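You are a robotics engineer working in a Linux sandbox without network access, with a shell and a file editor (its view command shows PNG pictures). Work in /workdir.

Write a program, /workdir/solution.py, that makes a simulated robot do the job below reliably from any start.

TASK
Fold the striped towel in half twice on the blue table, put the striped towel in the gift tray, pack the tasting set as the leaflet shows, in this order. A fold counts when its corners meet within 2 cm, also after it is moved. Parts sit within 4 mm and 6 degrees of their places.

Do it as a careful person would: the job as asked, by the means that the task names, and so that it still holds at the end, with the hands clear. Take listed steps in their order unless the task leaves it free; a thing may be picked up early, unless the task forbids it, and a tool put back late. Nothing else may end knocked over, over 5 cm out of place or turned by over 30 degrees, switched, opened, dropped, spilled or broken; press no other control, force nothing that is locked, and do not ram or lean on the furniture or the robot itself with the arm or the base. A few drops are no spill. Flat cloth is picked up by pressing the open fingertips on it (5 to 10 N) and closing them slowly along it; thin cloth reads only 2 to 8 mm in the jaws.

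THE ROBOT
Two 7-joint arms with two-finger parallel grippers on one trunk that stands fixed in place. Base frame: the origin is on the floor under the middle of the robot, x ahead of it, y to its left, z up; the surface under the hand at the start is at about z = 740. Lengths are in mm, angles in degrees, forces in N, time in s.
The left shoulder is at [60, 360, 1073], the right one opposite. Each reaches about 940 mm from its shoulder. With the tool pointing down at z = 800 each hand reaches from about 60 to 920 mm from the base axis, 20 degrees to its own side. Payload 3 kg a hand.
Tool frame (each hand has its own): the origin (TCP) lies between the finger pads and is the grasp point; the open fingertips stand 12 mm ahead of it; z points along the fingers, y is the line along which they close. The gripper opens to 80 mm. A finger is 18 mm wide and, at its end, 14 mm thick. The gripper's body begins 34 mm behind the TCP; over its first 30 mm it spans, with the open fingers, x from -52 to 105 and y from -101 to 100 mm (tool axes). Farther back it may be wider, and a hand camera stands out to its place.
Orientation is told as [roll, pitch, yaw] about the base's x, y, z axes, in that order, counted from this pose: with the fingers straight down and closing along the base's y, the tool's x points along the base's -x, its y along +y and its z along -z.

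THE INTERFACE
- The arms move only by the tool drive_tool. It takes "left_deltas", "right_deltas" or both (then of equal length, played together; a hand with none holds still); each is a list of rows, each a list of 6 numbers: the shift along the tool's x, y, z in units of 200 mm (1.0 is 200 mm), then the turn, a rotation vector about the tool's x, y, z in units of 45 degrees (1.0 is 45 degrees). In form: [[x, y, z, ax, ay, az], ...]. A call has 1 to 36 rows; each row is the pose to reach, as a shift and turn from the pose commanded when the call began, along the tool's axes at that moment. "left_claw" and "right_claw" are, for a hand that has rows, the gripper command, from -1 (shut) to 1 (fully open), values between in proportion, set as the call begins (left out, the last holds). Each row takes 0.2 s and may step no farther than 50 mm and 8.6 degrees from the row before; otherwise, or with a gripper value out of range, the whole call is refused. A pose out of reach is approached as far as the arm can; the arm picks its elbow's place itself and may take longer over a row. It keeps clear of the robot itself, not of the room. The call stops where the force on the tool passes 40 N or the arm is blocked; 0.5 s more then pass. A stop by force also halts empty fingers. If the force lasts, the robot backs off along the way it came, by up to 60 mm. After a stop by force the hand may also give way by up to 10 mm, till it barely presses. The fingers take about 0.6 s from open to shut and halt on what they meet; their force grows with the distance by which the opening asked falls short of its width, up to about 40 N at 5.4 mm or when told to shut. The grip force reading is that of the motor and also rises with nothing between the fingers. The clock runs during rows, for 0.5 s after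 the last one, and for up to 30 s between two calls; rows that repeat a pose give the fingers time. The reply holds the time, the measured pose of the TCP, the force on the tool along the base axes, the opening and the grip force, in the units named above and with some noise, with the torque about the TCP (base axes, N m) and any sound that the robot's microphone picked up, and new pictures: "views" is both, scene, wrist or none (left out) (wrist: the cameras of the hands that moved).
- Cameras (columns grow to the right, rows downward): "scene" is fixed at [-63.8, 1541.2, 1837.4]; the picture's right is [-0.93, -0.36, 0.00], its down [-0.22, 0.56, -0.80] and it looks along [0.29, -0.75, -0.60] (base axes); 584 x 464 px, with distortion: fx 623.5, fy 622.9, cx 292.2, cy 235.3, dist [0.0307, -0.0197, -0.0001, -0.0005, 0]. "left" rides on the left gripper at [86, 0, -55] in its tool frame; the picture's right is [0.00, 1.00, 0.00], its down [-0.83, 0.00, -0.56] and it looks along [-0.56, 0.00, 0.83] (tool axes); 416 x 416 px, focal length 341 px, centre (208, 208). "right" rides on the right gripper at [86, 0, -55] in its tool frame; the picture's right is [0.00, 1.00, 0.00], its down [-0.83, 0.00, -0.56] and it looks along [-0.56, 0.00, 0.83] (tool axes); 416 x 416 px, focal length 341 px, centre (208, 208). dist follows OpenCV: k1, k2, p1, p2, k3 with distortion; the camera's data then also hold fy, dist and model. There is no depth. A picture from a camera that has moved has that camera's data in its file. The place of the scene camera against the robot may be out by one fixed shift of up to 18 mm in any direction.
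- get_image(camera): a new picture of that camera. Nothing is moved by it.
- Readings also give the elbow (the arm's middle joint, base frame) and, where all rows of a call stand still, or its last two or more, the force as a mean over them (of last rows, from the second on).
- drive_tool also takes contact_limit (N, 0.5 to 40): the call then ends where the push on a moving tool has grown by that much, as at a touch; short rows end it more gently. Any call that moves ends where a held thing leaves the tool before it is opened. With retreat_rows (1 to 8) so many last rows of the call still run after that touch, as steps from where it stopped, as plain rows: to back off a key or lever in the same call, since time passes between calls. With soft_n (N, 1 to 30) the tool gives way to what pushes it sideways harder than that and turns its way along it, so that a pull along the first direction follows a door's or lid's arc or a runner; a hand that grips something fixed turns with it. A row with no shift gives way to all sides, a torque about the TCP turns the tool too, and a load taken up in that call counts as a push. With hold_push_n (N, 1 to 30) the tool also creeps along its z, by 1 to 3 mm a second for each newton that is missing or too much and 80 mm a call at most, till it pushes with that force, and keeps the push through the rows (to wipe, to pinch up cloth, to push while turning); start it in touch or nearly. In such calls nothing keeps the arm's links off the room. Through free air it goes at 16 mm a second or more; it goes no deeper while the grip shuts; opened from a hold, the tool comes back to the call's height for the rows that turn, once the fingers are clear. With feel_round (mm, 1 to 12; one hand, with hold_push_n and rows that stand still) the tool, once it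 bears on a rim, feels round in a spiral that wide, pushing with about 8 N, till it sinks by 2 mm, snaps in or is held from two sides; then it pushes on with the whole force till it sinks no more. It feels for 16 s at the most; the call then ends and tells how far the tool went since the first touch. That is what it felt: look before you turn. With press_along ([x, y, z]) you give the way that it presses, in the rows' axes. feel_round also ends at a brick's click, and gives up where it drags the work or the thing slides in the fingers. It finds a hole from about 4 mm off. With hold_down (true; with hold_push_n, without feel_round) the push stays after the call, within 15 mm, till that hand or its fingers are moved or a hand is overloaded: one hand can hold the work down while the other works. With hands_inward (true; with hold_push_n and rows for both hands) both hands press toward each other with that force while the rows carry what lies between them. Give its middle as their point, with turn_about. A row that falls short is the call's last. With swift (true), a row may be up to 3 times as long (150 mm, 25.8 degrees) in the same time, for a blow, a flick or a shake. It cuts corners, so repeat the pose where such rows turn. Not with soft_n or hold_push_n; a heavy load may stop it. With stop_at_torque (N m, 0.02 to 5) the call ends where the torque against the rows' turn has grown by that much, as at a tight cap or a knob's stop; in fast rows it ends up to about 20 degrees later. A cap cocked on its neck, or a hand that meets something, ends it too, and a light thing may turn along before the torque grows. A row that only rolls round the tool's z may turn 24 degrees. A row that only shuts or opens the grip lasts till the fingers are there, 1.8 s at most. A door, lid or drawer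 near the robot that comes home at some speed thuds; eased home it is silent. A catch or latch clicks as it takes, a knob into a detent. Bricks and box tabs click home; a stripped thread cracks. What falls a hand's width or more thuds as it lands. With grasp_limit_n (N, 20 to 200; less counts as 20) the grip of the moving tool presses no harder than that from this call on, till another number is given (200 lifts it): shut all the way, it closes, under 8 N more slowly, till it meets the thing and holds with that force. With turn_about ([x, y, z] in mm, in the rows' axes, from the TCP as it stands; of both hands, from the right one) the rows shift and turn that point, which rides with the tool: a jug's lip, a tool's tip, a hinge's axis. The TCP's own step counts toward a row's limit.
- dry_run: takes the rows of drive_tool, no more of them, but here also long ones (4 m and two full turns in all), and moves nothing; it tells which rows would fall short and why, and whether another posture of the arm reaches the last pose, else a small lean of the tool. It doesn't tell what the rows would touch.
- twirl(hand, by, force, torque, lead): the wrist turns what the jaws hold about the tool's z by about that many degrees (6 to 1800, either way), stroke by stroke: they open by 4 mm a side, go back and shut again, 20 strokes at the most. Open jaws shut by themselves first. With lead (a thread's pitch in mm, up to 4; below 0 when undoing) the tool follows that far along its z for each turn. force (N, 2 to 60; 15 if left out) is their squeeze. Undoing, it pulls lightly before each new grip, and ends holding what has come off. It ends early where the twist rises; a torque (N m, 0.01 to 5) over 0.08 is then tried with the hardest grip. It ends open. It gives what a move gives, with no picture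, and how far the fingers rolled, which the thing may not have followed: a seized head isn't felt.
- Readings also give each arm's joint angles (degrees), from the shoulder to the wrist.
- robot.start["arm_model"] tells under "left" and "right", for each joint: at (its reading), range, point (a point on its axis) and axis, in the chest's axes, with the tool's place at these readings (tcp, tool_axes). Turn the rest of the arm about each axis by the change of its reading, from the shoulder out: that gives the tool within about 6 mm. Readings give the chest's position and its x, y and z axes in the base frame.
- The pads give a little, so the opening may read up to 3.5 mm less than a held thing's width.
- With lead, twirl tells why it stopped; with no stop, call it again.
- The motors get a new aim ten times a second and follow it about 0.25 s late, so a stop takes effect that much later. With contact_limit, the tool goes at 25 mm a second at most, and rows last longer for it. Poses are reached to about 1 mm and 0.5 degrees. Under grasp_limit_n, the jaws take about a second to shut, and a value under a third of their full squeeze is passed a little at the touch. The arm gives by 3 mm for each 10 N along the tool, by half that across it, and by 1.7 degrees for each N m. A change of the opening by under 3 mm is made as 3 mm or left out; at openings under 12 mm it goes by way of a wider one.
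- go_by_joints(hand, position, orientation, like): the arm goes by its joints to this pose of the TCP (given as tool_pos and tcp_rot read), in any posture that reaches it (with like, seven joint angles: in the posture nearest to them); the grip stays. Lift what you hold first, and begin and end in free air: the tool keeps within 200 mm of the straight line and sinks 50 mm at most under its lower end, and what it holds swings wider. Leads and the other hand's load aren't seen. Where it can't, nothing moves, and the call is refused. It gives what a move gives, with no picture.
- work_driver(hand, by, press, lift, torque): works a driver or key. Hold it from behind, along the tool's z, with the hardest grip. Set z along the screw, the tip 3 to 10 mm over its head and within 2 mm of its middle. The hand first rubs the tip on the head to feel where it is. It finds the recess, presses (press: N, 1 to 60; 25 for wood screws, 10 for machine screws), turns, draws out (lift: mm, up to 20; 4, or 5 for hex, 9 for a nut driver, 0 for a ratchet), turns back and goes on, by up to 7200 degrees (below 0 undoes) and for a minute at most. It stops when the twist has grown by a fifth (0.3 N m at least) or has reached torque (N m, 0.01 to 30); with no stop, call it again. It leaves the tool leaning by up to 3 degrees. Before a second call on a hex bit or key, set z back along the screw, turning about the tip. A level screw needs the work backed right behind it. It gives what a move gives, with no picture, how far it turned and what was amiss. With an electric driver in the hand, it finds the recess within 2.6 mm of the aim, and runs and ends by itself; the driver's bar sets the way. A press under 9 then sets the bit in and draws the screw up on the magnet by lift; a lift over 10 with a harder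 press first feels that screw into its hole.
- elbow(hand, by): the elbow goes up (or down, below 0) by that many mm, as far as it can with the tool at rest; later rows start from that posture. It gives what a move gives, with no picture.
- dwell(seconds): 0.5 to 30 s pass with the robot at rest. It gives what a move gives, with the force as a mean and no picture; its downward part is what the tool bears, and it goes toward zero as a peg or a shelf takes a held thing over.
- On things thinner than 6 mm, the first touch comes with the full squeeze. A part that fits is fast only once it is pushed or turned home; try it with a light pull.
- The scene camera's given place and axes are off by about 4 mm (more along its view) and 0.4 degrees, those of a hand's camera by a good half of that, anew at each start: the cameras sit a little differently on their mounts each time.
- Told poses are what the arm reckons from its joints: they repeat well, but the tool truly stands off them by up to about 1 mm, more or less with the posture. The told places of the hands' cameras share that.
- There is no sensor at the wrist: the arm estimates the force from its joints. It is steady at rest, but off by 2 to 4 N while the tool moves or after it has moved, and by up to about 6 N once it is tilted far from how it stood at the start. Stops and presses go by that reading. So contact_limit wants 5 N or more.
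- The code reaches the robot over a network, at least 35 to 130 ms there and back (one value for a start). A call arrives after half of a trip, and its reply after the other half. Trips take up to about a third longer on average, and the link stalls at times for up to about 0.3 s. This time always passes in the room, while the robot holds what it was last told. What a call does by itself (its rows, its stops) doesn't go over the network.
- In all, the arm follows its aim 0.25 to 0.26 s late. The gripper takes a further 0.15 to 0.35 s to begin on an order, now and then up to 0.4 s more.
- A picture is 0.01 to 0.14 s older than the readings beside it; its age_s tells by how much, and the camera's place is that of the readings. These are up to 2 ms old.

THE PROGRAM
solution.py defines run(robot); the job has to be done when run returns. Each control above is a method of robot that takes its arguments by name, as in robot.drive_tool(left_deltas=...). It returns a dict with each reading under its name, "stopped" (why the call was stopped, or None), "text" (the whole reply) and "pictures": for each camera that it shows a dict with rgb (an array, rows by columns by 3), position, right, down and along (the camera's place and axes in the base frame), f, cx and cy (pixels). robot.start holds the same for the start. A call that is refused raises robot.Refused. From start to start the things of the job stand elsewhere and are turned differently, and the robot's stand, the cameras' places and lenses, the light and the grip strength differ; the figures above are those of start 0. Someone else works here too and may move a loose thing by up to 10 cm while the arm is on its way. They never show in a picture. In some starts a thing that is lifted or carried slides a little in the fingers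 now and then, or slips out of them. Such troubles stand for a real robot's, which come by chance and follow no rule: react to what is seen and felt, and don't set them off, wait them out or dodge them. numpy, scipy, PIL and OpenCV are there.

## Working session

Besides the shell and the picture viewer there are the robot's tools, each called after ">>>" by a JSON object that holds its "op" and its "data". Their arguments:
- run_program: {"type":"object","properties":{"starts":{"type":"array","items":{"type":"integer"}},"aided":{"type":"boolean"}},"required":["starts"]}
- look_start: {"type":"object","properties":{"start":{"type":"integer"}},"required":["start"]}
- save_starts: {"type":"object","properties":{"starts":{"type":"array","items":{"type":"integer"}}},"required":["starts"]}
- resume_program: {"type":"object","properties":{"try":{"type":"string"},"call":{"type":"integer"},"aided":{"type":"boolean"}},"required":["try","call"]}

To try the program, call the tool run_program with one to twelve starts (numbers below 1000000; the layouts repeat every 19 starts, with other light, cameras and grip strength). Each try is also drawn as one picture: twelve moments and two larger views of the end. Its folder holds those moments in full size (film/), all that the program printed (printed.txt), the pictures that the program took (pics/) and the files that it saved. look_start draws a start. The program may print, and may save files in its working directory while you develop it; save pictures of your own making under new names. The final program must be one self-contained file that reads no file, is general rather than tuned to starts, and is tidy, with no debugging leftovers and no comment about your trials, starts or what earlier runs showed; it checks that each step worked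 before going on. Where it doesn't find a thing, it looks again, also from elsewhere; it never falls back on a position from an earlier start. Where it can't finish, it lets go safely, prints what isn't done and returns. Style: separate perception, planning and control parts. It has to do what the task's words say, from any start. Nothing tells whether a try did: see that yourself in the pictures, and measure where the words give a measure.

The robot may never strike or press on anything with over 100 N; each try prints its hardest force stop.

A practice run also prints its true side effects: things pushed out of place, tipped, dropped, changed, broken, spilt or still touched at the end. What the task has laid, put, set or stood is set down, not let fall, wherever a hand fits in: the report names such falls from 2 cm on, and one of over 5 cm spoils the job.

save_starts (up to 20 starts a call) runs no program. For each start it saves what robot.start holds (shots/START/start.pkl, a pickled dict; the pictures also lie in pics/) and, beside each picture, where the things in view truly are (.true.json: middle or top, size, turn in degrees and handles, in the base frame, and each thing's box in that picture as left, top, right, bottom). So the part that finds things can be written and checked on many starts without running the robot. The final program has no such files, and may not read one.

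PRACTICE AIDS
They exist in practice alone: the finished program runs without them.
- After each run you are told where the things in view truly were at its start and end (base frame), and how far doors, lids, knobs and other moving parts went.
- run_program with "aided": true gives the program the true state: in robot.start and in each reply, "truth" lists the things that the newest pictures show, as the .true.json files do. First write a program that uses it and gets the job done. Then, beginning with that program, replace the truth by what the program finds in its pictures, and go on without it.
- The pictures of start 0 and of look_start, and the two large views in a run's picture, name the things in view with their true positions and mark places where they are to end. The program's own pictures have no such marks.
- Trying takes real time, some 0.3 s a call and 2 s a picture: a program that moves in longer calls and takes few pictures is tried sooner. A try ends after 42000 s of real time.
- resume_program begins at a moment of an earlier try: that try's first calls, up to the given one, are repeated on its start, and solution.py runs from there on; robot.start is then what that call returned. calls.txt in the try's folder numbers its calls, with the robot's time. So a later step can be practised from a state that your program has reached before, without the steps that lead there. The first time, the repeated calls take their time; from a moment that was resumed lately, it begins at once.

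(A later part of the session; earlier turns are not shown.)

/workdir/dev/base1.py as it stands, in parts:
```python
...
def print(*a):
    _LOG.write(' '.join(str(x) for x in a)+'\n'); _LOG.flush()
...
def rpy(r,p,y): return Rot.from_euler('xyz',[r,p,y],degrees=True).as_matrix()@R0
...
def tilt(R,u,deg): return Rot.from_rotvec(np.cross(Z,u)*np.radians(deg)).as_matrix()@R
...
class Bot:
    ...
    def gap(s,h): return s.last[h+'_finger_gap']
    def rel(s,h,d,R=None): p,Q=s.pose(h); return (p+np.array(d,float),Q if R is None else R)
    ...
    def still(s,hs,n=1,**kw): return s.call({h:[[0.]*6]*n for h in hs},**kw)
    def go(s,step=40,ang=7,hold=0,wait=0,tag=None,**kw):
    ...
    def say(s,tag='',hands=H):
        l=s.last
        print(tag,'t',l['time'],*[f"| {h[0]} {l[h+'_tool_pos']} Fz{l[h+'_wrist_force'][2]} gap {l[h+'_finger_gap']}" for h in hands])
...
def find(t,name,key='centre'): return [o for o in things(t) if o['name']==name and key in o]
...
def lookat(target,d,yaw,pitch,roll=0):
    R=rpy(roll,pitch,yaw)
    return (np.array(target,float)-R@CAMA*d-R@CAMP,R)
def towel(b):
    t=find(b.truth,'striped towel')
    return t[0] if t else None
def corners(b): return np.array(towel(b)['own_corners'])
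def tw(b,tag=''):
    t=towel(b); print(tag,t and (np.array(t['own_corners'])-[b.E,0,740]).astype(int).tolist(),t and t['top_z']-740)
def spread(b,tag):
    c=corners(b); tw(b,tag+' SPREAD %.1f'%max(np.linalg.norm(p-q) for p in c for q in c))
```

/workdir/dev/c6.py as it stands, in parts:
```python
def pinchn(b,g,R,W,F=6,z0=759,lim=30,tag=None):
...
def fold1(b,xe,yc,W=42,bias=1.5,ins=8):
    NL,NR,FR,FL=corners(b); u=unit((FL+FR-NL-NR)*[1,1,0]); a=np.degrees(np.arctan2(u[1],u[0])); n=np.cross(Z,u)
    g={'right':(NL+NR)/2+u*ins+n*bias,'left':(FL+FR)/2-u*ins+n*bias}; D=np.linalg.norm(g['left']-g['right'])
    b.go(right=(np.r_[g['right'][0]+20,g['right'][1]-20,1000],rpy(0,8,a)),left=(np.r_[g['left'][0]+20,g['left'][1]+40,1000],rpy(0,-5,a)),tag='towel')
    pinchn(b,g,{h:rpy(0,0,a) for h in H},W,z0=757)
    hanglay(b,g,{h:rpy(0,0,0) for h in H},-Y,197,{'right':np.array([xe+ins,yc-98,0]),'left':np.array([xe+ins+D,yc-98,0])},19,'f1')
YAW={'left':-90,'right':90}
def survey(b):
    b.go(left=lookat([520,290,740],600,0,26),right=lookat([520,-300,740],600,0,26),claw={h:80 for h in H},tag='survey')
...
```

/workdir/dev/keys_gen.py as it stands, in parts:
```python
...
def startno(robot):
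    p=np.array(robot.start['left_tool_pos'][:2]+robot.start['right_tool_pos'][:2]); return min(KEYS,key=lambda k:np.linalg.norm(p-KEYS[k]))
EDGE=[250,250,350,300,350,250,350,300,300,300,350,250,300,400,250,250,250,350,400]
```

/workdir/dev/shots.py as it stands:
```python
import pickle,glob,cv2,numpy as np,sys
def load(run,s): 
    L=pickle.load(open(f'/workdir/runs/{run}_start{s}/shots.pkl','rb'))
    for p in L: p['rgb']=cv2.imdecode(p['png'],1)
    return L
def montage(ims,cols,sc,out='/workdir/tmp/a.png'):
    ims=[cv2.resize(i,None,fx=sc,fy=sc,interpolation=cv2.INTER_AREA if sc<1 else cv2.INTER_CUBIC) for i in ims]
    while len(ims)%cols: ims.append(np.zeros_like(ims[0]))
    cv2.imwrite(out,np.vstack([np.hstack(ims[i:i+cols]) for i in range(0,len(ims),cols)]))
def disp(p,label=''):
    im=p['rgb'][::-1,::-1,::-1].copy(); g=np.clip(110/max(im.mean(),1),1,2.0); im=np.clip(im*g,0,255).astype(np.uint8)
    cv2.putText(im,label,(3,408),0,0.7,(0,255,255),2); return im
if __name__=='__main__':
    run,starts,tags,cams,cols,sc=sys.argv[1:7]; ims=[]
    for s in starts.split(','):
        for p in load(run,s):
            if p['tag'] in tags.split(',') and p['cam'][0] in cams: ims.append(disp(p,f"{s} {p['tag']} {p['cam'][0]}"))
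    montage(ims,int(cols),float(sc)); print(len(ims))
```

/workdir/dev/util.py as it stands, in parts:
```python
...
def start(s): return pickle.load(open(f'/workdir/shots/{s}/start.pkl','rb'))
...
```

```bash
cd /workdir; cat > dev/c7.py <<'E'
from scipy.optimize import minimize
SH={'left':np.array([60,360.]),'right':np.array([60,-360.])}
def lean(h,th): return tilt(rpy(0,0,YAW[h]),-X,th)
def tippose(h,tip,th,W):
    t=np.radians(th); zt=np.array([np.sin(t),0,-np.cos(t)]); yt=np.array([np.cos(t),0,np.sin(t)])
    return (np.array(tip,float)+W/2*yt-12*zt,lean(h,th))
def pagelift(b,E,e,ys,th=18,hh=18,push=10,inw=14,name='lift'):
    hs=list(ys); T=lambda h,x,z,t=th,W=80:tippose(h,[x,ys[h],740+z],t,W)
    b.go(**{h:T(h,e-8,100) for h in hs},claw={h:80 for h in hs},tag=name+'hover')
    b.go(**{h:T(h,e-8,25) for h in hs},step=25)
    xp=min(e+push,E-12)
    b.go(**{h:T(h,e-2,-hh) for h in hs},step=12)
    b.go(**{h:[T(h,xp,-hh),T(h,min(xp+8,E-8),0,26),T(h,xp+inw,14,32)] for h in hs},step=6,ang=3)
    for W1,dx,z in((50,4,22),(24,7,28),(0,9,32)):
        b.go(**{h:T(h,xp+inw+dx,z,32,W1) for h in hs},step=9,wait=1,claw={h:W1 for h in hs},tag=name+'shut' if W1==0 else None)
    tw(b,'closed %s'%[b.gap(h) for h in hs])
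def toedge(b,E,d,F):
    c=corners(b); xe=c[:2,0].mean(); y=c[:2,1].mean()-98; h='right'; R=rpy(0,0,0); x=xe+d+16
    b.go(left=([E+250,y+260,1000],rpy(0,0,-60)),right=[([x,y,830],R),([x,y,775],R)],claw={h:50})
    b.go(right=([x,y,758],R),step=12); b.still([h],5,hold_push_n=F)
    b.go(right=b.rel(h,X*(E-d-xe)),step=6,hold=1,hold_push_n=F); b.say('dragged',[h])
    b.go(right=b.rel(h,Z*100),step=25,tag='edge'); tw(b,'edge')
def fold2(b,E,ys,dy,za,xa,low,tl,k,xe):
    P=lambda h,x,z,t=0,dy=0:([x,ys[h]+dy,740+z],lean(h,t))
    xf=corners(b)[2:,0].mean(); xs=xf-148.5
    b.go(**{h:[P(h,E+30,80,20,dy*.3),P(h,xs-30,za-15,8,dy*.6),P(h,xs+xa,za,0,dy)] for h in H},step=20,tag='top'); tw(b,'top')
    b.go(**{h:[P(h,xs+xa/2+62,za-30,-tl*.6,dy),P(h,xf-k-26,low+42,-tl,dy)] for h in H},step=15,tag='mid'); tw(b,'mid')
    b.go(**{h:[P(h,xf-k,low,-tl,dy)] for h in H},step=12,tag='land'); tw(b,'land')
    b.still(H,claw={h:24 for h in H})
    b.go(**{h:[b.rel(h,[22,0,4]),b.rel(h,[24,0,40],lean(h,-tl*.5)),b.rel(h,[-40,0,150],lean(h,0))] for h in H},step=15,tag='folded'); spread(b,'folded')
def dirn(a): return np.array([np.cos(np.radians(a)),np.sin(np.radians(a))])
def trail(p0,psi0,via,n=40,l=130):
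    t=np.linspace(0,1,n+1)[1:,None]; P=(1-t)**3*p0+3*t*(1-t)**2*via[0]+3*t*t*(1-t)*via[1]+t**3*via[2]
    a=np.radians(psi0); A=[]; S=[]; p=p0
    for r in P:
        s=r-p; st=np.arctan2(s[1],s[0])-a; st=(st+np.pi)%(2*np.pi)-np.pi; a+=st-2*np.arctan(np.tan(st/2)*np.exp(-np.hypot(*s)/l)); A.append(a); S.append((st,np.hypot(*s))); p=r
    return P,np.degrees(A),np.array(S)
def plan_drag(p0,psi0,Gf,psi,E):
    def cost(v):
        P,A,S=trail(p0,psi0,[v[:2],v[2:],Gf]); r=np.linalg.norm(P-SH['right'],axis=1); com=P[:,0]-100*np.cos(np.radians(A))
        pen=lambda x:np.sum(np.maximum(x,0)**2)/len(x)
        return (A[-1]-psi)**2+np.sum(S[:,1]*(.02+S[:,0]**4*.1))+pen(285-r)+pen(r-780)+pen(E+30-P[:,0])+pen(E+90-com)+pen(P[:,0]-max(Gf[0],E+330))+pen(com-max(E+300,Gf[0]+100))
    r=min((minimize(cost,np.r_[p0+dirn(a0)*100,Gf-dirn(psi)*150],method='Nelder-Mead',options=dict(maxfev=400,xatol=2,fatol=.2)) for a0 in(psi0,-60)),key=lambda r:r.fun)
    return trail(p0,psi0,[r.x[:2],r.x[2:],Gf])
def drag2(b,G,psi0,tray,hz,W):
    h='right'; psi=(tray['yaw']-127)%180-180; C=np.array(tray['top']); R=lambda p,t=0:tilt(rpy(0,0,p+180),-np.r_[dirn(p),0],t)
    g=G[:2]-dirn(psi0)*20
    pinchn(b,{h:g},{h:R(psi0)},W,z0=760,tag='tip')
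    Gf=C[:2]+dirn(psi)*95; P,A,S=plan_drag(g,psi0,Gf,psi,b.E); s=np.cumsum(S[:,1]); rem=s[-1]-s
    print('plan',psi,A[-1].round(),s[-1].round(),np.degrees(S[::5,0]).round())
    z=np.minimum(np.minimum(25+s*.8,hz),40+rem*.5)
    path=[(np.r_[p,740+zz],R(a,12*np.clip(1-r/150,0,1))) for p,a,zz,r in zip(P,A,z,rem)][1::2]
    b.go(right=path[:10],step=25); spread(b,'drag')
    b.go(right=path[10:]+[(np.r_[Gf,764],path[-1][1])],step=25,tag='in')
    b.still([h],claw={h:36}); b.go(right=b.rel(h,Z*150))
    b.go(right=lookat(C,380,0,20),claw={'right':80},tag='tray'); spread(b,'tray'); t=towel(b); v=np.array(t['centre'])-corners(b).mean(0)
    print('tray centre',np.array(t['centre'])-tray['top'],t['lies_open'],np.degrees(np.arctan2(v[1],v[0])).round()-psi)
E
cat > dev/e15.py <<'E'
def run(robot):
    b=Bot(robot); s=startno(robot); b.E=E=EDGE[s%19]
    V={0:(140,20,21,15,8),16:(140,20,35,25,14),10:(150,20,35,25,14),9:(130,30,35,25,14),5:(140,20,45,25,22),8:(150,20,45,25,22),7:(130,30,45,25,22),11:(145,10,28,22,8),2:(140,40,28,22,8),14:(155,20,28,22,12),18:(140,20,55,25,30),12:(135,45,35,25,14)}[s]
    print('start',s,V)
    survey(b)
    tray=find(robot.start['truth'],'gift tray','top') or find(b.shots[0]['truth'],'gift tray','top'); tray=tray[0]
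    ty=towel(b)['centre'][1]; yc=float(np.clip(ty-10,-25,30))
    fold1(b,E+25,yc)
    toedge(b,E,28,5)
    c=corners(b); xe=c[:2,0].min(); yf=c[:2,1].mean(); dy=c[2:,1].mean()-yf
    if np.linalg.norm(c[0]-c[1])>25: return
    ys={'left':yf-22,'right':yf-197+26}
    b.go(right=([E+80,yc-150,930],rpy(0,0,60)),left=([E+230,yc+160,930],rpy(0,0,-60)),claw={h:80 for h in H},tag='strip')
    pagelift(b,E,xe,ys)
    if min(b.gap(h) for h in H)<1: return
    fold2(b,E,ys,dy+5,*V,xe)
    c=corners(b); k=c.mean(0)
    b.go(left=([E+150,300,980],rpy(0,0,-60)),right=b.rel('right',Z*20,rpy(0,0,53)),tag='pack')
    drag2(b,k-X*145-Y*192,-127,tray,70,50)
E
cat dev/base1.py dev/keys_gen.py dev/c6.py dev/c7.py dev/e15.py > solution.py
python - <<'E'
import os; os.chdir('tmp')
import sys,time; sys.path.insert(0,'..')
import builtins, numpy as np
import solution as S
T=[(540,-321,102),(569,-482,96),(589,-308,82),(531,-505,-107),(621,-470,68),(464,-413,13),(614,-442,175),(487,-449,-3),(589,-349,161),(538,-367,-87),(576,-384,-63),(465,-369,44),(459,-408,-177),(648,-535,-111),(490,-385,-178),(448,-540,-79),(476,-427,-79),(569,-503,-114),(692,-295,108)]
for i,(x,y,a) in enumerate(T):
    E=S.EDGE[i]; psi=(a-127)%180-180; Gf=np.array([x,y])+S.dirn(psi)*95; t=time.time()
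    P,A,St=S.plan_drag(np.array([E+138.,-100]),-127,Gf,psi,E)
    builtins.print(i,psi,A[-1].round(),St[:,1].sum().round(),np.degrees(St[::6,0]).round(),P[:,0].min().round()-E,np.linalg.norm(P-S.SH['right'],axis=1).min().round(),round(time.time()-t,2))
E
```

```text
0 -25 -25.0 429.0 [25. 28. 33. 36. 38. 39. 40.] 130.0 354.0 0.14
1 -31 -31.0 575.0 [19. 23. 22. 21. 23. 25. 27.] 124.0 333.0 0.11
2 -45 -45.0 365.0 [24. 27. 30. 33. 35. 36. 37.] 130.0 448.0 0.14
3 -54 -54.0 539.0 [20. 20. 18. 17. 18. 19. 20.] 118.0 367.0 0.06
4 -59 -59.0 501.0 [30. 27. 26. 24. 21. 16. 11.] 134.0 451.0 0.1
5 -114 -114.0 473.0 [ 43.  44.  33.  17.  -4. -31. -42.] 139.0 391.0 0.12
6 -132 -130.0 570.0 [ 67.  53.  26.   8.  -7. -38. -70.] 141.0 501.0 0.09
7 -130 -130.0 534.0 [ 43.  46.  29.  11.  -9. -37. -46.] 126.0 400.0 0.13
8 -146 -143.0 560.0 [  92.   23.   -5.  -23.  -45.  -78. -103.] 163.0 452.0 0.17
9 -34 -34.0 457.0 [ 1. 18. 27. 31. 34. 37. 39.] 101.0 360.0 0.1
10 -10 -10.0 559.0 [-7. 14. 27. 36. 41. 47. 52.] 59.0 357.0 0.1
11 -83 -83.0 382.0 [ 35.  32.  29.  23.  13.  -0. -16.] 137.0 372.0 0.15
12 -124 -124.0 460.0 [ 40.  41.  29.  13.  -7. -31. -40.] 106.0 368.0 0.11
13 -58 -58.0 563.0 [23. 23. 21. 18. 16. 15. 14.] 126.0 477.0 0.09
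14 -125 -124.0 506.0 [ 52.  57.  37.  16.  -8. -45. -54.] 140.0 389.0 0.13
15 -26 -27.0 642.0 [28. 14.  9.  9. 16. 36. 56.] 91.0 283.0 0.08
16 -26 -26.0 537.0 [-2. 16. 22. 24. 29. 38. 46.] 85.0 284.0 0.13
17 -61 -61.0 524.0 [22. 21. 18. 17. 16. 16. 16.] 122.0 422.0 0.08
18 -19 -19.0 425.0 [11. 28. 34. 37. 40. 44. 45.] 124.0 496.0 0.12
```

>>> {"op": "run_program", "data": {"starts": [0,16,10,9,5,8,7,11,2,14,18,12], "aided": true}}

```text
start 0: the program ran to its end; ended at 94 s after 41 calls; force stops 0; side effects: none; picture: runs/019_start0/film.png
truly, at the start (base frame, mm): striped towel middle [460.0, 10.0, 741.0], its own corners [[311.0, 206.0, 741.0], [313.0, -188.0, 742.0], [610.0, -187.0, 741.0], [608.0, 208.0, 741.0]], 98% lying open; blue table top [590.0, 10.0, 740.0], turned -90.0 degrees; gift tray top [540.0, -321.0, 745.0], turned 102.0 degrees; gift tray middle [506.0, -328.0, 752.0], turned 102.0 degrees; tea caddy middle [565.0, 345.0, 772.0], turned -120.0 degrees; tea caddy middle [402.0, 289.0, 772.0], turned -98.0 degrees; tasting cup middle [651.0, 464.0, 765.0], turned -124.0 degrees; cup infuser middle [612.0, 256.0, 760.0], turned 102.0 degrees; cup lid middle [485.0, 499.0, 752.0], turned 132.0 degrees; caddy lid middle [407.0, 363.0, 749.0], turned -93.0 degrees; caddy lid middle [309.0, 261.0, 749.0], turned -114.0 degrees; samples carton middle [825.0, -430.0, 805.0], turned -93.0 degrees; leaflet middle [809.0, 57.0, 873.0], turned -92.0 degrees
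truly, at the end (base frame, mm): striped towel middle [548.0, -318.0, 749.0], its own corners [[443.0, -266.0, 756.0], [446.0, -272.0, 756.0], [439.0, -266.0, 746.0], [439.0, -266.0, 748.0]], 26% lying open; blue table top [590.0, 10.0, 740.0], turned -90.0 degrees; gift tray top [540.0, -321.0, 745.0], turned 102.0 degrees; gift tray middle [506.0, -328.0, 752.0], turned 102.0 degrees; tea caddy middle [565.0, 345.0, 772.0], turned -120.0 degrees; tea caddy middle [402.0, 289.0, 772.0], turned -98.0 degrees; tasting cup middle [651.0, 464.0, 765.0], turned -124.0 degrees; cup infuser middle [612.0, 256.0, 760.0], turned 102.0 degrees; cup lid middle [485.0, 499.0, 752.0], turned 132.0 degrees; caddy lid middle [407.0, 363.0, 749.0], turned -93.0 degrees; caddy lid middle [309.0, 261.0, 749.0], turned -114.0 degrees; samples carton middle [825.0, -430.0, 805.0], turned -93.0 degrees

start 16: the program ran to its end; ended at 86 s after 41 calls; force stops 0; side effects: none; picture: runs/019_start16/film.png
truly, at the start (base frame, mm): striped towel middle [438.0, -27.0, 741.0], its own corners [[288.0, 169.0, 741.0], [292.0, -225.0, 742.0], [589.0, -223.0, 741.0], [585.0, 172.0, 741.0]], 100% lying open; gift tray top [476.0, -427.0, 745.0], turned -79.0 degrees; gift tray middle [509.0, -420.0, 752.0], turned -79.0 degrees; tea caddy middle [664.0, 404.0, 772.0], turned -32.0 degrees; tea caddy middle [489.0, 216.0, 772.0], turned -43.0 degrees; tasting cup middle [673.0, 236.0, 765.0], turned -51.0 degrees; cup infuser middle [528.0, 385.0, 760.0], turned 48.0 degrees; cup lid middle [404.0, 392.0, 752.0], turned -111.0 degrees; caddy lid middle [462.0, 305.0, 749.0], turned -88.0 degrees; caddy lid middle [342.0, 279.0, 749.0], turned -124.0 degrees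; leaflet middle [819.0, -40.0, 873.0], turned -90.0 degrees
truly, at the end (base frame, mm): striped towel middle [363.0, -216.0, 743.0], its own corners [[400.0, -103.0, 745.0], [388.0, -106.0, 748.0], [402.0, -101.0, 741.0], [400.0, -98.0, 743.0]], 26% lying open; blue table top [590.0, -40.0, 740.0], turned -90.0 degrees; gift tray top [476.0, -427.0, 745.0], turned -79.0 degrees; gift tray middle [509.0, -420.0, 752.0], turned -79.0 degrees; tea caddy middle [664.0, 404.0, 772.0], turned -32.0 degrees; tea caddy middle [489.0, 216.0, 772.0], turned -43.0 degrees; tasting cup middle [673.0, 236.0, 765.0], turned -51.0 degrees; cup infuser middle [528.0, 385.0, 760.0], turned 48.0 degrees; cup lid middle [404.0, 392.0, 752.0], turned -111.0 degrees; caddy lid middle [462.0, 305.0, 749.0], turned -88.0 degrees; caddy lid middle [342.0, 279.0, 749.0], turned -124.0 degrees; samples carton middle [825.0, -480.0, 805.0], turned -93.0 degrees

start 10: the program ran to its end; ended at 96 s after 41 calls; force stops 0; side effects: none; picture: runs/019_start10/film.png
truly, at the start (base frame, mm): striped towel middle [593.0, 26.0, 741.0], its own corners [[461.0, 234.0, 741.0], [430.0, -159.0, 742.0], [726.0, -183.0, 741.0], [757.0, 211.0, 741.0]], 100% lying open; gift tray top [576.0, -384.0, 745.0], turned -63.0 degrees; gift tray middle [607.0, -369.0, 752.0], turned -63.0 degrees; tea caddy middle [883.0, 359.0, 772.0], turned 12.0 degrees; tea caddy middle [644.0, 496.0, 772.0], turned 168.0 degrees; tasting cup middle [769.0, 434.0, 765.0], turned 79.0 degrees; cup infuser middle [404.0, 291.0, 760.0], turned 53.0 degrees; cup lid middle [418.0, 462.0, 752.0], turned -25.0 degrees; caddy lid middle [620.0, 375.0, 749.0], turned -79.0 degrees;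 caddy lid middle [523.0, 284.0, 749.0], turned -108.0 degrees
truly, at the end (base frame, mm): striped towel middle [589.0, -399.0, 749.0], its own corners [[471.0, -388.0, 749.0], [475.0, -397.0, 754.0], [467.0, -392.0, 746.0], [467.0, -392.0, 748.0]], 26% lying open; blue table top [690.0, 10.0, 740.0], turned -90.0 degrees; gift tray top [576.0, -384.0, 745.0], turned -63.0 degrees; gift tray middle [607.0, -369.0, 752.0], turned -63.0 degrees; tea caddy middle [883.0, 359.0, 772.0], turned 12.0 degrees; tea caddy middle [644.0, 496.0, 772.0], turned 168.0 degrees; tasting cup middle [769.0, 434.0, 765.0], turned 79.0 degrees; cup infuser middle [404.0, 291.0, 760.0], turned 53.0 degrees; cup lid middle [418.0, 462.0, 752.0], turned -25.0 degrees; caddy lid middle [620.0, 375.0, 749.0], turned -79.0 degrees; caddy lid middle [523.0, 284.0, 749.0], turned -108.0 degrees; samples carton middle [925.0, -430.0, 805.0], turned -93.0 degrees

start 9: the program ran to its end; ended at 99 s after 41 calls; force stops 0; side effects: none; picture: runs/019_start9/film.png
truly, at the start (base frame, mm): striped towel middle [510.0, 10.0, 741.0], its own corners [[361.0, 206.0, 741.0], [363.0, -188.0, 742.0], [660.0, -187.0, 741.0], [658.0, 208.0, 741.0]], 98% lying open; blue table top [640.0, 10.0, 740.0], turned -90.0 degrees; gift tray top [538.0, -367.0, 745.0], turned -87.0 degrees; gift tray middle [572.0, -365.0, 752.0], turned -87.0 degrees; tea caddy middle [562.0, 301.0, 772.0], turned 159.0 degrees; tea caddy middle [667.0, 430.0, 772.0], turned 61.0 degrees; tasting cup middle [654.0, 307.0, 765.0], turned 111.0 degrees; cup infuser middle [372.0, 396.0, 760.0], turned 171.0 degrees; cup lid middle [535.0, 427.0, 752.0], turned 172.0 degrees; caddy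 lid middle [450.0, 398.0, 749.0], turned -87.0 degrees; caddy lid middle [423.0, 310.0, 749.0], turned -94.0 degrees; leaflet middle [813.0, 10.0, 873.0], turned -100.0 degrees
truly, at the end (base frame, mm): striped towel middle [535.0, -375.0, 751.0], its own corners [[429.0, -321.0, 750.0], [435.0, -331.0, 753.0], [424.0, -321.0, 746.0], [425.0, -320.0, 748.0]], 24% lying open; blue table top [640.0, 10.0, 740.0], turned -90.0 degrees; gift tray top [538.0, -367.0, 745.0], turned -87.0 degrees; gift tray middle [572.0, -365.0, 752.0], turned -87.0 degrees; tea caddy middle [562.0, 301.0, 772.0], turned 159.0 degrees; tea caddy middle [667.0, 430.0, 772.0], turned 61.0 degrees; tasting cup middle [654.0, 307.0, 765.0], turned 111.0 degrees; cup infuser middle [372.0, 396.0, 760.0], turned 171.0 degrees; cup lid middle [535.0, 427.0, 752.0], turned 172.0 degrees; caddy lid middle [450.0, 398.0, 749.0], turned -87.0 degrees; caddy lid middle [423.0, 310.0, 749.0], turned -94.0 degrees; samples carton middle [875.0, -430.0, 805.0], turned -93.0 degrees

start 5: the program ran to its end; ended at 42 s after 18 calls; force stops 0; side effects: none; picture: runs/019_start5/film.png
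truly, at the start (base frame, mm): striped towel middle [474.0, 38.0, 741.0], its own corners [[324.0, 233.0, 741.0], [329.0, -161.0, 742.0], [625.0, -158.0, 741.0], [620.0, 237.0, 741.0]], 100% lying open; blue table top [590.0, 10.0, 740.0], turned -90.0 degrees; gift tray top [464.0, -413.0, 745.0], turned 13.0 degrees; gift tray middle [456.0, -379.0, 752.0], turned 13.0 degrees; tea caddy middle [704.0, 325.0, 772.0], turned 44.0 degrees; tea caddy middle [341.0, 479.0, 772.0], turned 10.0 degrees; tasting cup middle [553.0, 326.0, 765.0], turned -46.0 degrees; cup infuser middle [634.0, 477.0, 760.0], turned -109.0 degrees; cup lid middle [517.0, 471.0, 752.0], turned 14.0 degrees; caddy lid middle [438.0, 369.0, 749.0], turned -83.0 degrees; caddy lid middle [405.0, 253.0, 749.0], turned -80.0 degrees; samples carton middle [825.0, -430.0, 805.0], turned -93.0 degrees; leaflet middle [773.0, -5.0, 873.0], turned -89.0 degrees
truly, at the end (base frame, mm): striped towel middle [361.0, 12.0, 744.0], its own corners [[229.0, 116.0, 735.0], [226.0, 86.0, 730.0], [495.0, 112.0, 741.0], [502.0, 123.0, 742.0]], 50% lying open; blue table top [590.0, 10.0, 740.0], turned -90.0 degrees; gift tray top [464.0, -413.0, 745.0], turned 13.0 degrees; gift tray middle [456.0, -379.0, 752.0], turned 13.0 degrees; tea caddy middle [704.0, 325.0, 772.0], turned 44.0 degrees; tea caddy middle [341.0, 479.0, 772.0], turned 10.0 degrees; tasting cup middle [553.0, 326.0, 765.0], turned -46.0 degrees; cup infuser middle [634.0, 477.0, 760.0], turned -109.0 degrees; cup lid middle [517.0, 471.0, 752.0], turned 14.0 degrees; caddy lid middle [438.0, 369.0, 749.0], turned -83.0 degrees; leaflet middle [773.0, -5.0, 873.0], turned -89.0 degrees

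start 8: the program ran to its end; ended at 89 s after 41 calls; force stops 0; side effects: none; picture: runs/019_start8/film.png
truly, at the start (base frame, mm): striped towel middle [477.0, 18.0, 741.0], its own corners [[335.0, 219.0, 741.0], [324.0, -175.0, 742.0], [620.0, -184.0, 741.0], [632.0, 211.0, 741.0]], 100% lying open; blue table top [640.0, 10.0, 740.0], turned -90.0 degrees; gift tray top [589.0, -349.0, 745.0], turned 161.0 degrees; gift tray middle [578.0, -381.0, 752.0], turned 161.0 degrees; tea caddy middle [467.0, 522.0, 772.0], turned -82.0 degrees; tea caddy middle [739.0, 451.0, 772.0], turned 6.0 degrees; tasting cup middle [534.0, 423.0, 765.0], turned 84.0 degrees; cup infuser middle [724.0, 305.0, 760.0], turned 120.0 degrees; cup lid middle [366.0, 265.0, 752.0], turned -17.0 degrees; caddy lid middle [410.0, 359.0, 749.0], turned -104.0 degrees; caddy lid middle [563.0, 264.0, 749.0], turned -72.0 degrees; leaflet middle [864.0, 36.0, 873.0], turned -93.0 degrees; samples carton middle [875.0, -430.0, 805.0], turned -93.0 degrees
truly, at the end (base frame, mm): striped towel middle [573.0, -367.0, 750.0], its own corners [[669.0, -297.0, 750.0], [655.0, -293.0, 754.0], [671.0, -296.0, 746.0], [672.0, -294.0, 748.0]], 26% lying open; blue table top [640.0, 10.0, 740.0], turned -90.0 degrees; gift tray top [589.0, -349.0, 745.0], turned 161.0 degrees; gift tray middle [578.0, -381.0, 752.0], turned 161.0 degrees; tea caddy middle [467.0, 522.0, 772.0], turned -82.0 degrees; tea caddy middle [739.0, 451.0, 772.0], turned 6.0 degrees; tasting cup middle [534.0, 423.0, 765.0], turned 84.0 degrees; cup infuser middle [724.0, 305.0, 760.0], turned 120.0 degrees; cup lid middle [366.0, 265.0, 752.0], turned -17.0 degrees; caddy lid middle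 [410.0, 359.0, 749.0], turned -104.0 degrees; caddy lid middle [563.0, 264.0, 749.0], turned -72.0 degrees; samples carton middle [875.0, -430.0, 805.0], turned -93.0 degrees

start 7: the program ran to its end; ended at 96 s after 41 calls; force stops 0; side effects: none; picture: runs/019_start7/film.png
truly, at the start (base frame, mm): striped towel middle [510.0, -40.0, 741.0], its own corners [[361.0, 156.0, 741.0], [363.0, -238.0, 742.0], [660.0, -237.0, 741.0], [658.0, 158.0, 741.0]], 98% lying open; blue table top [640.0, -40.0, 740.0], turned -90.0 degrees; gift tray top [487.0, -449.0, 745.0], turned -3.0 degrees; gift tray middle [489.0, -415.0, 752.0], turned -3.0 degrees; tea caddy middle [756.0, 238.0, 772.0], turned 131.0 degrees; tea caddy middle [406.0, 446.0, 772.0], turned 97.0 degrees; tasting cup middle [369.0, 287.0, 765.0], turned -177.0 degrees; cup infuser middle [614.0, 253.0, 760.0], turned 91.0 degrees; cup lid middle [839.0, 297.0, 752.0], turned -2.0 degrees; caddy lid middle [505.0, 349.0, 749.0], turned -94.0 degrees; caddy lid middle [455.0, 197.0, 749.0], turned -71.0 degrees; leaflet middle [857.0, -83.0, 873.0], turned -86.0 degrees; samples carton middle [875.0, -480.0, 805.0], turned -93.0 degrees
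truly, at the end (base frame, mm): striped towel middle [486.0, -458.0, 750.0], its own corners [[566.0, -370.0, 750.0], [552.0, -368.0, 754.0], [568.0, -367.0, 746.0], [568.0, -367.0, 748.0]], 25% lying open; blue table top [640.0, -40.0, 740.0], turned -90.0 degrees; gift tray top [487.0, -449.0, 745.0], turned -3.0 degrees; gift tray middle [489.0, -415.0, 752.0], turned -3.0 degrees; tea caddy middle [756.0, 238.0, 772.0], turned 131.0 degrees; tasting cup middle [369.0, 287.0, 765.0], turned -177.0 degrees; cup infuser middle [614.0, 253.0, 760.0], turned 91.0 degrees; cup lid middle [839.0, 297.0, 752.0], turned -2.0 degrees; caddy lid middle [505.0, 349.0, 749.0], turned -94.0 degrees; caddy lid middle [455.0, 197.0, 749.0], turned -71.0 degrees

start 11: the program ran to its end; ended at 96 s after 41 calls; force stops 0; side effects: none; picture: runs/019_start11/film.png
truly, at the start (base frame, mm): striped towel middle [450.0, 78.0, 741.0], its own corners [[311.0, 282.0, 741.0], [293.0, -112.0, 742.0], [589.0, -126.0, 741.0], [608.0, 268.0, 741.0]], 99% lying open; blue table top [590.0, 60.0, 740.0], turned -90.0 degrees; gift tray top [465.0, -369.0, 745.0], turned 44.0 degrees; gift tray middle [441.0, -345.0, 752.0], turned 44.0 degrees; tea caddy middle [546.0, 452.0, 772.0], turned 1.0 degrees; tea caddy middle [662.0, 378.0, 772.0], turned 50.0 degrees; tasting cup middle [488.0, 353.0, 765.0], turned -84.0 degrees; cup infuser middle [306.0, 402.0, 760.0], turned -2.0 degrees; cup lid middle [645.0, 553.0, 752.0], turned 75.0 degrees; caddy lid middle [389.0, 412.0, 749.0], turned -80.0 degrees; caddy lid middle [394.0, 333.0, 749.0], turned -91.0 degrees; leaflet middle [797.0, 105.0, 873.0], turned -84.0 degrees
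truly, at the end (base frame, mm): striped towel middle [477.0, -374.0, 749.0], its own corners [[471.0, -252.0, 749.0], [465.0, -258.0, 756.0], [471.0, -256.0, 746.0], [471.0, -254.0, 748.0]], 26% lying open; blue table top [590.0, 60.0, 740.0], turned -90.0 degrees; gift tray top [465.0, -369.0, 745.0], turned 44.0 degrees; gift tray middle [441.0, -345.0, 752.0], turned 44.0 degrees; tea caddy middle [546.0, 452.0, 772.0], turned 1.0 degrees; tea caddy middle [662.0, 378.0, 772.0], turned 50.0 degrees; tasting cup middle [488.0, 353.0, 765.0], turned -84.0 degrees; cup infuser middle [306.0, 402.0, 760.0], turned -2.0 degrees; cup lid middle [645.0, 553.0, 752.0], turned 75.0 degrees; caddy lid middle [389.0, 412.0, 749.0], turned -80.0 degrees; caddy lid middle [394.0, 333.0, 749.0], turned -91.0 degrees

start 2: the program ran to its end; ended at 95 s after 41 calls; force stops 0; side effects: none; picture: runs/019_start2/film.png
truly, at the start (base frame, mm): striped towel middle [543.0, 77.0, 741.0], its own corners [[394.0, 273.0, 741.0], [397.0, -121.0, 742.0], [693.0, -119.0, 741.0], [690.0, 275.0, 741.0]], 98% lying open; blue table top [690.0, 60.0, 740.0], turned -90.0 degrees; gift tray top [589.0, -308.0, 745.0], turned 82.0 degrees; gift tray middle [555.0, -304.0, 752.0], turned 82.0 degrees; tea caddy middle [617.0, 555.0, 772.0], turned 28.0 degrees; tea caddy middle [761.0, 228.0, 772.0], turned 46.0 degrees; tasting cup middle [635.0, 384.0, 765.0], turned 33.0 degrees; cup infuser middle [739.0, 389.0, 760.0], turned -13.0 degrees; cup lid middle [530.0, 530.0, 752.0], turned -148.0 degrees; caddy lid middle [540.0, 430.0, 749.0], turned -70.0 degrees; caddy lid middle [517.0, 330.0, 749.0], turned -98.0 degrees; leaflet middle [921.0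, 46.0, 873.0], turned -89.0 degrees
truly, at the end (base frame, mm): striped towel middle [592.0, -315.0, 748.0], its own corners [[509.0, -231.0, 750.0], [506.0, -241.0, 754.0], [503.0, -231.0, 746.0], [502.0, -231.0, 748.0]], 26% lying open; blue table top [690.0, 60.0, 740.0], turned -90.0 degrees; gift tray top [589.0, -308.0, 745.0], turned 82.0 degrees; gift tray middle [555.0, -304.0, 752.0], turned 82.0 degrees; tea caddy middle [761.0, 228.0, 772.0], turned 46.0 degrees; tasting cup middle [635.0, 384.0, 765.0], turned 33.0 degrees; cup infuser middle [739.0, 389.0, 760.0], turned -13.0 degrees; cup lid middle [530.0, 530.0, 752.0], turned -148.0 degrees; caddy lid middle [540.0, 430.0, 749.0], turned -70.0 degrees; caddy lid middle [517.0, 330.0, 749.0], turned -98.0 degrees; samples carton middle [925.0, -380.0, 805.0], turned -93.0 degrees

start 14: the program ran to its end; ended at 96 s after 41 calls; force stops 0; side effects: none; picture: runs/019_start14/film.png
truly, at the start (base frame, mm): striped towel middle [460.0, -40.0, 741.0], its own corners [[311.0, 156.0, 741.0], [313.0, -238.0, 742.0], [610.0, -237.0, 741.0], [608.0, 158.0, 741.0]], 98% lying open; blue table top [590.0, -40.0, 740.0], turned -90.0 degrees; gift tray top [490.0, -385.0, 745.0], turned -178.0 degrees; gift tray middle [491.0, -419.0, 752.0], turned -178.0 degrees; tea caddy middle [663.0, 363.0, 772.0], turned -68.0 degrees; tea caddy middle [398.0, 208.0, 772.0], turned 71.0 degrees; tasting cup middle [591.0, 279.0, 765.0], turned -10.0 degrees; cup infuser middle [688.0, 262.0, 760.0], turned -128.0 degrees; cup lid middle [495.0, 336.0, 752.0], turned 47.0 degrees; caddy lid middle [405.0, 312.0, 749.0], turned -95.0 degrees; caddy lid middle [493.0, 228.0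, 749.0], turned -83.0 degrees; leaflet middle [740.0, -49.0, 873.0], turned -96.0 degrees; samples carton middle [825.0, -480.0, 805.0], turned -93.0 degrees
truly, at the end (base frame, mm): striped towel middle [493.0, -387.0, 748.0], its own corners [[574.0, -304.0, 750.0], [565.0, -303.0, 753.0], [575.0, -293.0, 746.0], [576.0, -294.0, 748.0]], 27% lying open; blue table top [590.0, -40.0, 740.0], turned -90.0 degrees; gift tray top [490.0, -385.0, 745.0], turned -178.0 degrees; gift tray middle [491.0, -419.0, 752.0], turned -178.0 degrees; tea caddy middle [663.0, 363.0, 772.0], turned -68.0 degrees; tea caddy middle [398.0, 208.0, 772.0], turned 71.0 degrees; tasting cup middle [591.0, 279.0, 765.0], turned -10.0 degrees; cup infuser middle [688.0, 262.0, 760.0], turned -128.0 degrees; cup lid middle [495.0, 336.0, 752.0], turned 47.0 degrees; caddy lid middle [405.0, 312.0, 749.0], turned -95.0 degrees; caddy lid middle [493.0, 228.0, 749.0], turned -83.0 degrees; samples carton middle [825.0, -480.0, 805.0], turned -93.0 degrees

start 18: the program ran to its end; ended at 90 s after 41 calls; force stops 0; side effects: none; picture: runs/019_start18/film.png
truly, at the start (base frame, mm): striped towel middle [610.0, 60.0, 741.0], its own corners [[461.0, 256.0, 741.0], [463.0, -138.0, 742.0], [760.0, -137.0, 741.0], [758.0, 258.0, 741.0]], 98% lying open; blue table top [740.0, 60.0, 740.0], turned -90.0 degrees; gift tray top [692.0, -295.0, 745.0], turned 108.0 degrees; gift tray middle [660.0, -305.0, 752.0], turned 108.0 degrees; tea caddy middle [858.0, 423.0, 772.0], turned -173.0 degrees; tea caddy middle [800.0, 193.0, 772.0], turned 83.0 degrees; tasting cup middle [650.0, 299.0, 765.0], turned -114.0 degrees; cup infuser middle [762.0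, 489.0, 760.0], turned 31.0 degrees; cup lid middle [611.0, 561.0, 752.0], turned -25.0 degrees; caddy lid middle [664.0, 439.0, 749.0], turned -86.0 degrees; caddy lid middle [560.0, 330.0, 749.0], turned -90.0 degrees; leaflet middle [951.0, 76.0, 873.0], turned -87.0 degrees
truly, at the end (base frame, mm): striped towel middle [701.0, -303.0, 750.0], its own corners [[587.0, -264.0, 750.0], [592.0, -280.0, 755.0], [584.0, -262.0, 746.0], [585.0, -262.0, 748.0]], 25% lying open; blue table top [740.0, 60.0, 740.0], turned -90.0 degrees; gift tray top [692.0, -295.0, 745.0], turned 108.0 degrees; gift tray middle [660.0, -305.0, 752.0], turned 108.0 degrees; tea caddy middle [858.0, 423.0, 772.0], turned -173.0 degrees; tea caddy middle [800.0, 193.0, 772.0], turned 83.0 degrees; tasting cup middle [650.0, 299.0, 765.0], turned -114.0 degrees; cup infuser middle [762.0, 489.0, 760.0], turned 31.0 degrees; cup lid middle [611.0, 561.0, 752.0], turned -25.0 degrees; caddy lid middle [664.0, 439.0, 749.0], turned -86.0 degrees; caddy lid middle [560.0, 330.0, 749.0], turned -90.0 degrees; samples carton middle [975.0, -380.0, 805.0], turned -93.0 degrees

start 12: the program ran to its end; ended at 96 s after 41 calls; force stops 0; side effects: none; picture: runs/019_start12/film.png
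truly, at the start (base frame, mm): striped towel middle [510.0, -40.0, 741.0], its own corners [[361.0, 156.0, 741.0], [363.0, -238.0, 742.0], [660.0, -237.0, 741.0], [658.0, 158.0, 741.0]], 98% lying open; gift tray top [459.0, -408.0, 745.0], turned -177.0 degrees; gift tray middle [460.0, -442.0, 752.0], turned -177.0 degrees; tea caddy middle [604.0, 422.0, 772.0], turned -31.0 degrees; tea caddy middle [659.0, 204.0, 772.0], turned 99.0 degrees; tasting cup middle [695.0, 324.0, 765.0], turned -172.0 degrees; cup infuser middle [354.0, 463.0, 760.0], turned 32.0 degrees; cup lid middle [553.0, 200.0, 752.0], turned -127.0 degrees; caddy lid middle [444.0, 305.0, 749.0], turned -89.0 degrees; caddy lid middle [393.0, 209.0, 749.0], turned -94.0 degrees; samples carton middle [875.0, -480.0, 805.0], turned -93.0 degrees; leaflet middle [844.0, -25.0, 873.0], turned -93.0 degrees
truly, at the end (base frame, mm): striped towel middle [465.0, -424.0, 750.0], its own corners [[548.0, -338.0, 749.0], [538.0, -338.0, 753.0], [546.0, -334.0, 746.0], [548.0, -336.0, 747.0]], 24% lying open; blue table top [640.0, -40.0, 740.0], turned -90.0 degrees; gift tray top [459.0, -408.0, 745.0], turned -177.0 degrees; gift tray middle [460.0, -442.0, 752.0], turned -177.0 degrees; tea caddy middle [604.0, 422.0, 772.0], turned -31.0 degrees; tea caddy middle [659.0, 204.0, 772.0], turned 99.0 degrees; tasting cup middle [695.0, 324.0, 765.0], turned -172.0 degrees; cup infuser middle [354.0, 463.0, 760.0], turned 32.0 degrees; cup lid middle [553.0, 200.0, 752.0], turned -127.0 degrees; caddy lid middle [444.0, 305.0, 749.0], turned -89.0 degrees; caddy lid middle [393.0, 209.0, 749.0], turned -94.0 degrees
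```

```bash
cd /workdir; for s in 0 16 10 9 8 7 11 2 14 18 12; do grep -E "^(start|edge|land|folded|tray S|tray c|SHORT|STOP)" runs/019_start$s/log.txt | cut -c1-125; done; echo; cut -c1-150 runs/019_start5/log.txt; tail -8 runs/019_start16/log.txt | cut -c1-200
```

```text
start 0 (140, 20, 21, 15, 8)
edge [[-26, 87, -4], [-24, 84, -6], [272, 82, 1], [271, 86, 3]] 10.0
land [[266, 76, 28], [265, 74, 27], [289, 80, 4], [288, 83, 7]] 28.0
folded SPREAD 14.4 [[286, 84, 11], [281, 84, 12], [290, 82, 1], [290, 85, 3]] 17.0
tray SPREAD 13.6 [[193, -266, 16], [196, -272, 16], [189, -266, 6], [189, -266, 8]] 24.0
tray centre [8. 3. 4.] 0.26 0.0
start 16 (140, 20, 35, 25, 14)
edge [[-27, 61, -4], [-24, 59, -6], [272, 60, 1], [271, 63, 3]] 11.0
land [[258, 55, 37], [257, 53, 37], [280, 59, 1], [280, 62, 3]] 37.0
folded SPREAD 15.6 [[277, 61, 4], [267, 64, 8], [280, 59, 1], [280, 62, 3]] 18.0
SHORT ["right hand out of reach, approached as far as the arm can: row 14 (row 14: the arm would meet the robot's body; short
STOPPED stopped in row 1 (right hand): the arm was blocked (arm near the robot's body); the comman [[336.5, -284.2, 808.0]]
tray SPREAD 16.4 [[150, -103, 5], [138, -106, 8], [152, -101, 1], [150, -98, 3]] 15.0
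tray centre [-113.  211.   -2.] 0.26 -81.0
start 10 (150, 20, 35, 25, 14)
edge [[-26, 104, -4], [-24, 101, -6], [272, 99, 1], [271, 102, 3]] 10.0
land [[258, 92, 37], [258, 90, 38], [277, 98, 1], [277, 101, 3]] 38.0
folded SPREAD 12.8 [[276, 97, 4], [267, 99, 9], [277, 98, 1], [277, 101, 3]] 21.0
tray SPREAD 12.4 [[121, -388, 9], [125, -397, 14], [117, -392, 6], [117, -392, 8]] 29.0
tray centre [ 13. -15.   4.] 0.26 7.0
start 9 (130, 30, 35, 25, 14)
edge [[-27, 87, -4], [-25, 84, -6], [271, 86, 1], [271, 89, 3]] 10.0
land [[258, 81, 35], [257, 79, 36], [274, 85, 1], [274, 88, 3]] 36.0
folded SPREAD 15.1 [[271, 89, 4], [262, 91, 8], [274, 85, 1], [274, 88, 3]] 15.0
tray SPREAD 16.4 [[129, -321, 10], [135, -331, 13], [124, -321, 6], [125, -320, 8]] 33.0
tray centre [-3. -8.  6.] 0.24 8.0
start 8 (150, 20, 45, 25, 22)
edge [[-26, 96, -4], [-24, 93, -6], [272, 92, 1], [272, 95, 3]] 10.0
land [[250, 86, 47], [249, 84, 46], [278, 91, 1], [278, 94, 3]] 47.0
folded SPREAD 16.1 [[275, 95, 5], [265, 96, 9], [278, 91, 1], [278, 94, 3]] 20.0
tray SPREAD 18.1 [[369, -297, 10], [355, -293, 14], [371, -296, 6], [372, -294, 8]] 37.0
tray centre [-16. -18.   5.] 0.26 4.0
start 7 (130, 30, 45, 25, 22)
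edge [[-27, 62, -4], [-24, 60, -6], [272, 60, 1], [271, 63, 3]] 11.0
land [[252, 49, 51], [250, 49, 50], [279, 58, 1], [278, 62, 3]] 51.0
folded SPREAD 17.6 [[277, 61, 5], [265, 65, 9], [279, 58, 1], [278, 62, 3]] 18.0
tray SPREAD 17.9 [[266, -370, 10], [252, -368, 14], [268, -367, 6], [268, -367, 8]] 31.0
tray centre [-1. -9.  5.] 0.25 -1.0
start 11 (145, 10, 28, 22, 8)
edge [[-25, 119, -1], [-22, 116, -3], [274, 111, 1], [274, 114, 3]] 10.0
land [[268, 102, 32], [267, 102, 31], [279, 110, 2], [278, 113, 3]] 36.0
folded SPREAD 12.7 [[283, 114, 9], [274, 117, 11], [279, 111, 1], [278, 114, 3]] 16.0
tray SPREAD 11.8 [[221, -252, 9], [215, -258, 16], [221, -256, 6], [221, -254, 8]] 26.0
tray centre [12. -5.  4.] 0.26 -3.0
start 2 (140, 40, 28, 22, 8)
edge [[-27, 116, -4], [-24, 113, -6], [272, 115, 1], [271, 118, 3]] 12.0
land [[266, 109, 31], [265, 108, 30], [282, 114, 2], [281, 117, 3]] 31.0
folded SPREAD 15.7 [[282, 116, 9], [271, 119, 11], [282, 114, 1], [282, 118, 3]] 17.0
tray SPREAD 13.2 [[159, -231, 10], [156, -241, 14], [153, -231, 6], [152, -231, 8]] 24.0
tray centre [ 3. -7.  3.] 0.26 2.0
start 14 (155, 20, 28, 22, 12)
edge [[-26, 63, -4], [-24, 60, -6], [272, 60, 1], [271, 63, 3]] 11.0
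land [[261, 53, 32], [260, 51, 31], [281, 58, 2], [281, 62, 3]] 32.0
folded SPREAD 11.4 [[279, 60, 7], [274, 60, 9], [282, 59, 1], [281, 62, 3]] 20.0
tray SPREAD 15.8 [[324, -304, 10], [315, -303, 13], [325, -293, 6], [326, -294, 8]] 24.0
tray centre [ 3. -2.  3.] 0.27 -7.0
start 18 (140, 20, 55, 25, 30)
edge [[-26, 115, -4], [-24, 112, -6], [272, 113, 1], [271, 116, 3]] 11.0
land [[243, 105, 59], [243, 104, 59], [277, 112, 1], [277, 115, 3]] 59.0
folded SPREAD 18.5 [[276, 117, 6], [263, 120, 10], [277, 112, 1], [277, 115, 3]] 19.0
tray SPREAD 21.7 [[187, -264, 10], [192, -280, 15], [184, -262, 6], [185, -262, 8]] 38.0
tray centre [ 9. -8.  5.] 0.25 1.0
start 12 (135, 45, 35, 25, 14)
edge [[-27, 62, -4], [-24, 59, -6], [272, 57, 1], [271, 60, 3]] 10.0
land [[260, 50, 38], [259, 49, 37], [278, 55, 1], [278, 58, 3]] 41.0
folded SPREAD 11.7 [[280, 60, 5], [273, 62, 9], [278, 55, 1], [278, 59, 3]] 15.0
tray SPREAD 11.8 [[248, -338, 9], [238, -338, 13], [246, -334, 6], [248, -336, 7]] 39.0
tray centre [  6. -16.   5.] 0.24 -8.0

start 5 (140, 20, 45, 25, 22)
pinch [2.4, 2.8] [[73, 218, 1], [76, -142, 2], [375, -142, 1], [372, 220, 1]] 15.0
hang [2.8, 2.4] [[26, 185, 22], [27, 180, 22], [323, 197, 21], [322, 204, 21]] 220.0
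up SPREAD 287.0 [[28, 114, 1], [31, 87, 1], [306, 107, 1], [315, 117, 2]] 26.0
dragged t 41.0 | r [266.1, 2.9, 754.4] Fz8.1 gap 50.4
edge [[-21, 116, -5], [-24, 86, -10], [245, 112, 1], [252, 123, 2]] 26.0
folded SPREAD 15.6 [[277, 61, 4], [267, 64, 8], [280, 59, 1], [280, 62, 3]] 18.0
pinch [2.7] [[270, 56, 4], [259, 56, 10], [273, 53, 1], [273, 56, 3]] 20.0
plan -26.0 -26.0 525.0 [-2. 13. 21. 25. 28. 33. 40. 46.]
SHORT ["right hand out of reach, approached as far as the arm can: row 14 (row 14: the arm would meet the robot's body; short by 9.0 mm and 2.0 degrees)"] [([336.6, -284.0, 808.2], [-79, 3, 86, 173, -
drag SPREAD 15.6 [[154, -99, 5], [142, -102, 8], [155, -97, 1], [153, -94, 3]] 61.0
STOPPED stopped in row 1 (right hand): the arm was blocked (arm near the robot's body); the comman [[336.5, -284.2, 808.0]]
tray SPREAD 16.4 [[150, -103, 5], [138, -106, 8], [152, -101, 1], [150, -98, 3]] 15.0
tray centre [-113.  211.   -2.] 0.26 -81.0
```

```bash
cd /workdir; python dev/shots.py 019 5,8 towel,f1hang,f1up,edge lr 7 0.55; cat runs/019_start5/calls.txt | tr '\n' ';' | cut -c1-600; cat runs/019_start5/errs.json | cut -c1-1500
```

```text
14
1 2.3 s drive_tool;2 5.2 s drive_tool;3 7.2 s drive_tool;4 8.3 s drive_tool;5 9.9 s drive_tool;6 11.9 s drive_tool;7 13.1 s drive_tool;8 14.7 s drive_tool;9 20.2 s drive_tool;10 24.8 s drive_tool;11 29.4 s drive_tool;12 30.6 s drive_tool;13 32.9 s drive_tool;14 35.7 s drive_tool;15 36.7 s drive_tool;16 38.3 s drive_tool;17 41.0 s drive_tool;18 42.4 s drive_tool;
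[[2.3, "l", [0.2, -0.4, -0.1], 0.4, 40], [2.3, "r", [-0.4, -0.6, 0.8], 0.3, 40], [5.2, "l", [-2.9, -0.3, -0.8], 0.5, 40], [5.2, "r", [-1.1, 0.2, -0.2], 0.5, 40], [7.2, "l", [0.8, 0.5, -0.3], 0.4, 40], [7.2, "r", [0.3, 0.3, 0.0], 0.2, 40], [8.3, "r", [-0.2, 0.0, 0.2], 0.4, 12], [13.1, "l", [0.1, -0.2, -0.4], 0.4, 12], [24.8, "l", [0.1, 0.6, -2.7], 0.4, 25], [24.8, "r", [0.7, -0.9, -2.1], 0.1, 25], [29.4, "l", [-1.5, 0.5, -0.6], 0.2, 20], [29.4, "r", [-2.6, 0.3, 0.6], 0.1, 20], [32.9, "l", [0.0, -0.5, 0.4], 0.0, 25], [32.9, "r", [-0.2, -0.1, -0.5], 0.1, 25], [35.7, "l", [1.6, -0.3, 1.1], 0.2, 40], [35.7, "r", [0.6, -0.8, 0.2], 0.1, 40], [36.7, "r", [-0.4, 0.5, 0.3], 0.1, 12], [41.0, "r", [0.0, -0.4, -2.3], 0.2, 6], [42.4, "r", [-0.1, -0.6, -1.7], 0.1, 25]]
```

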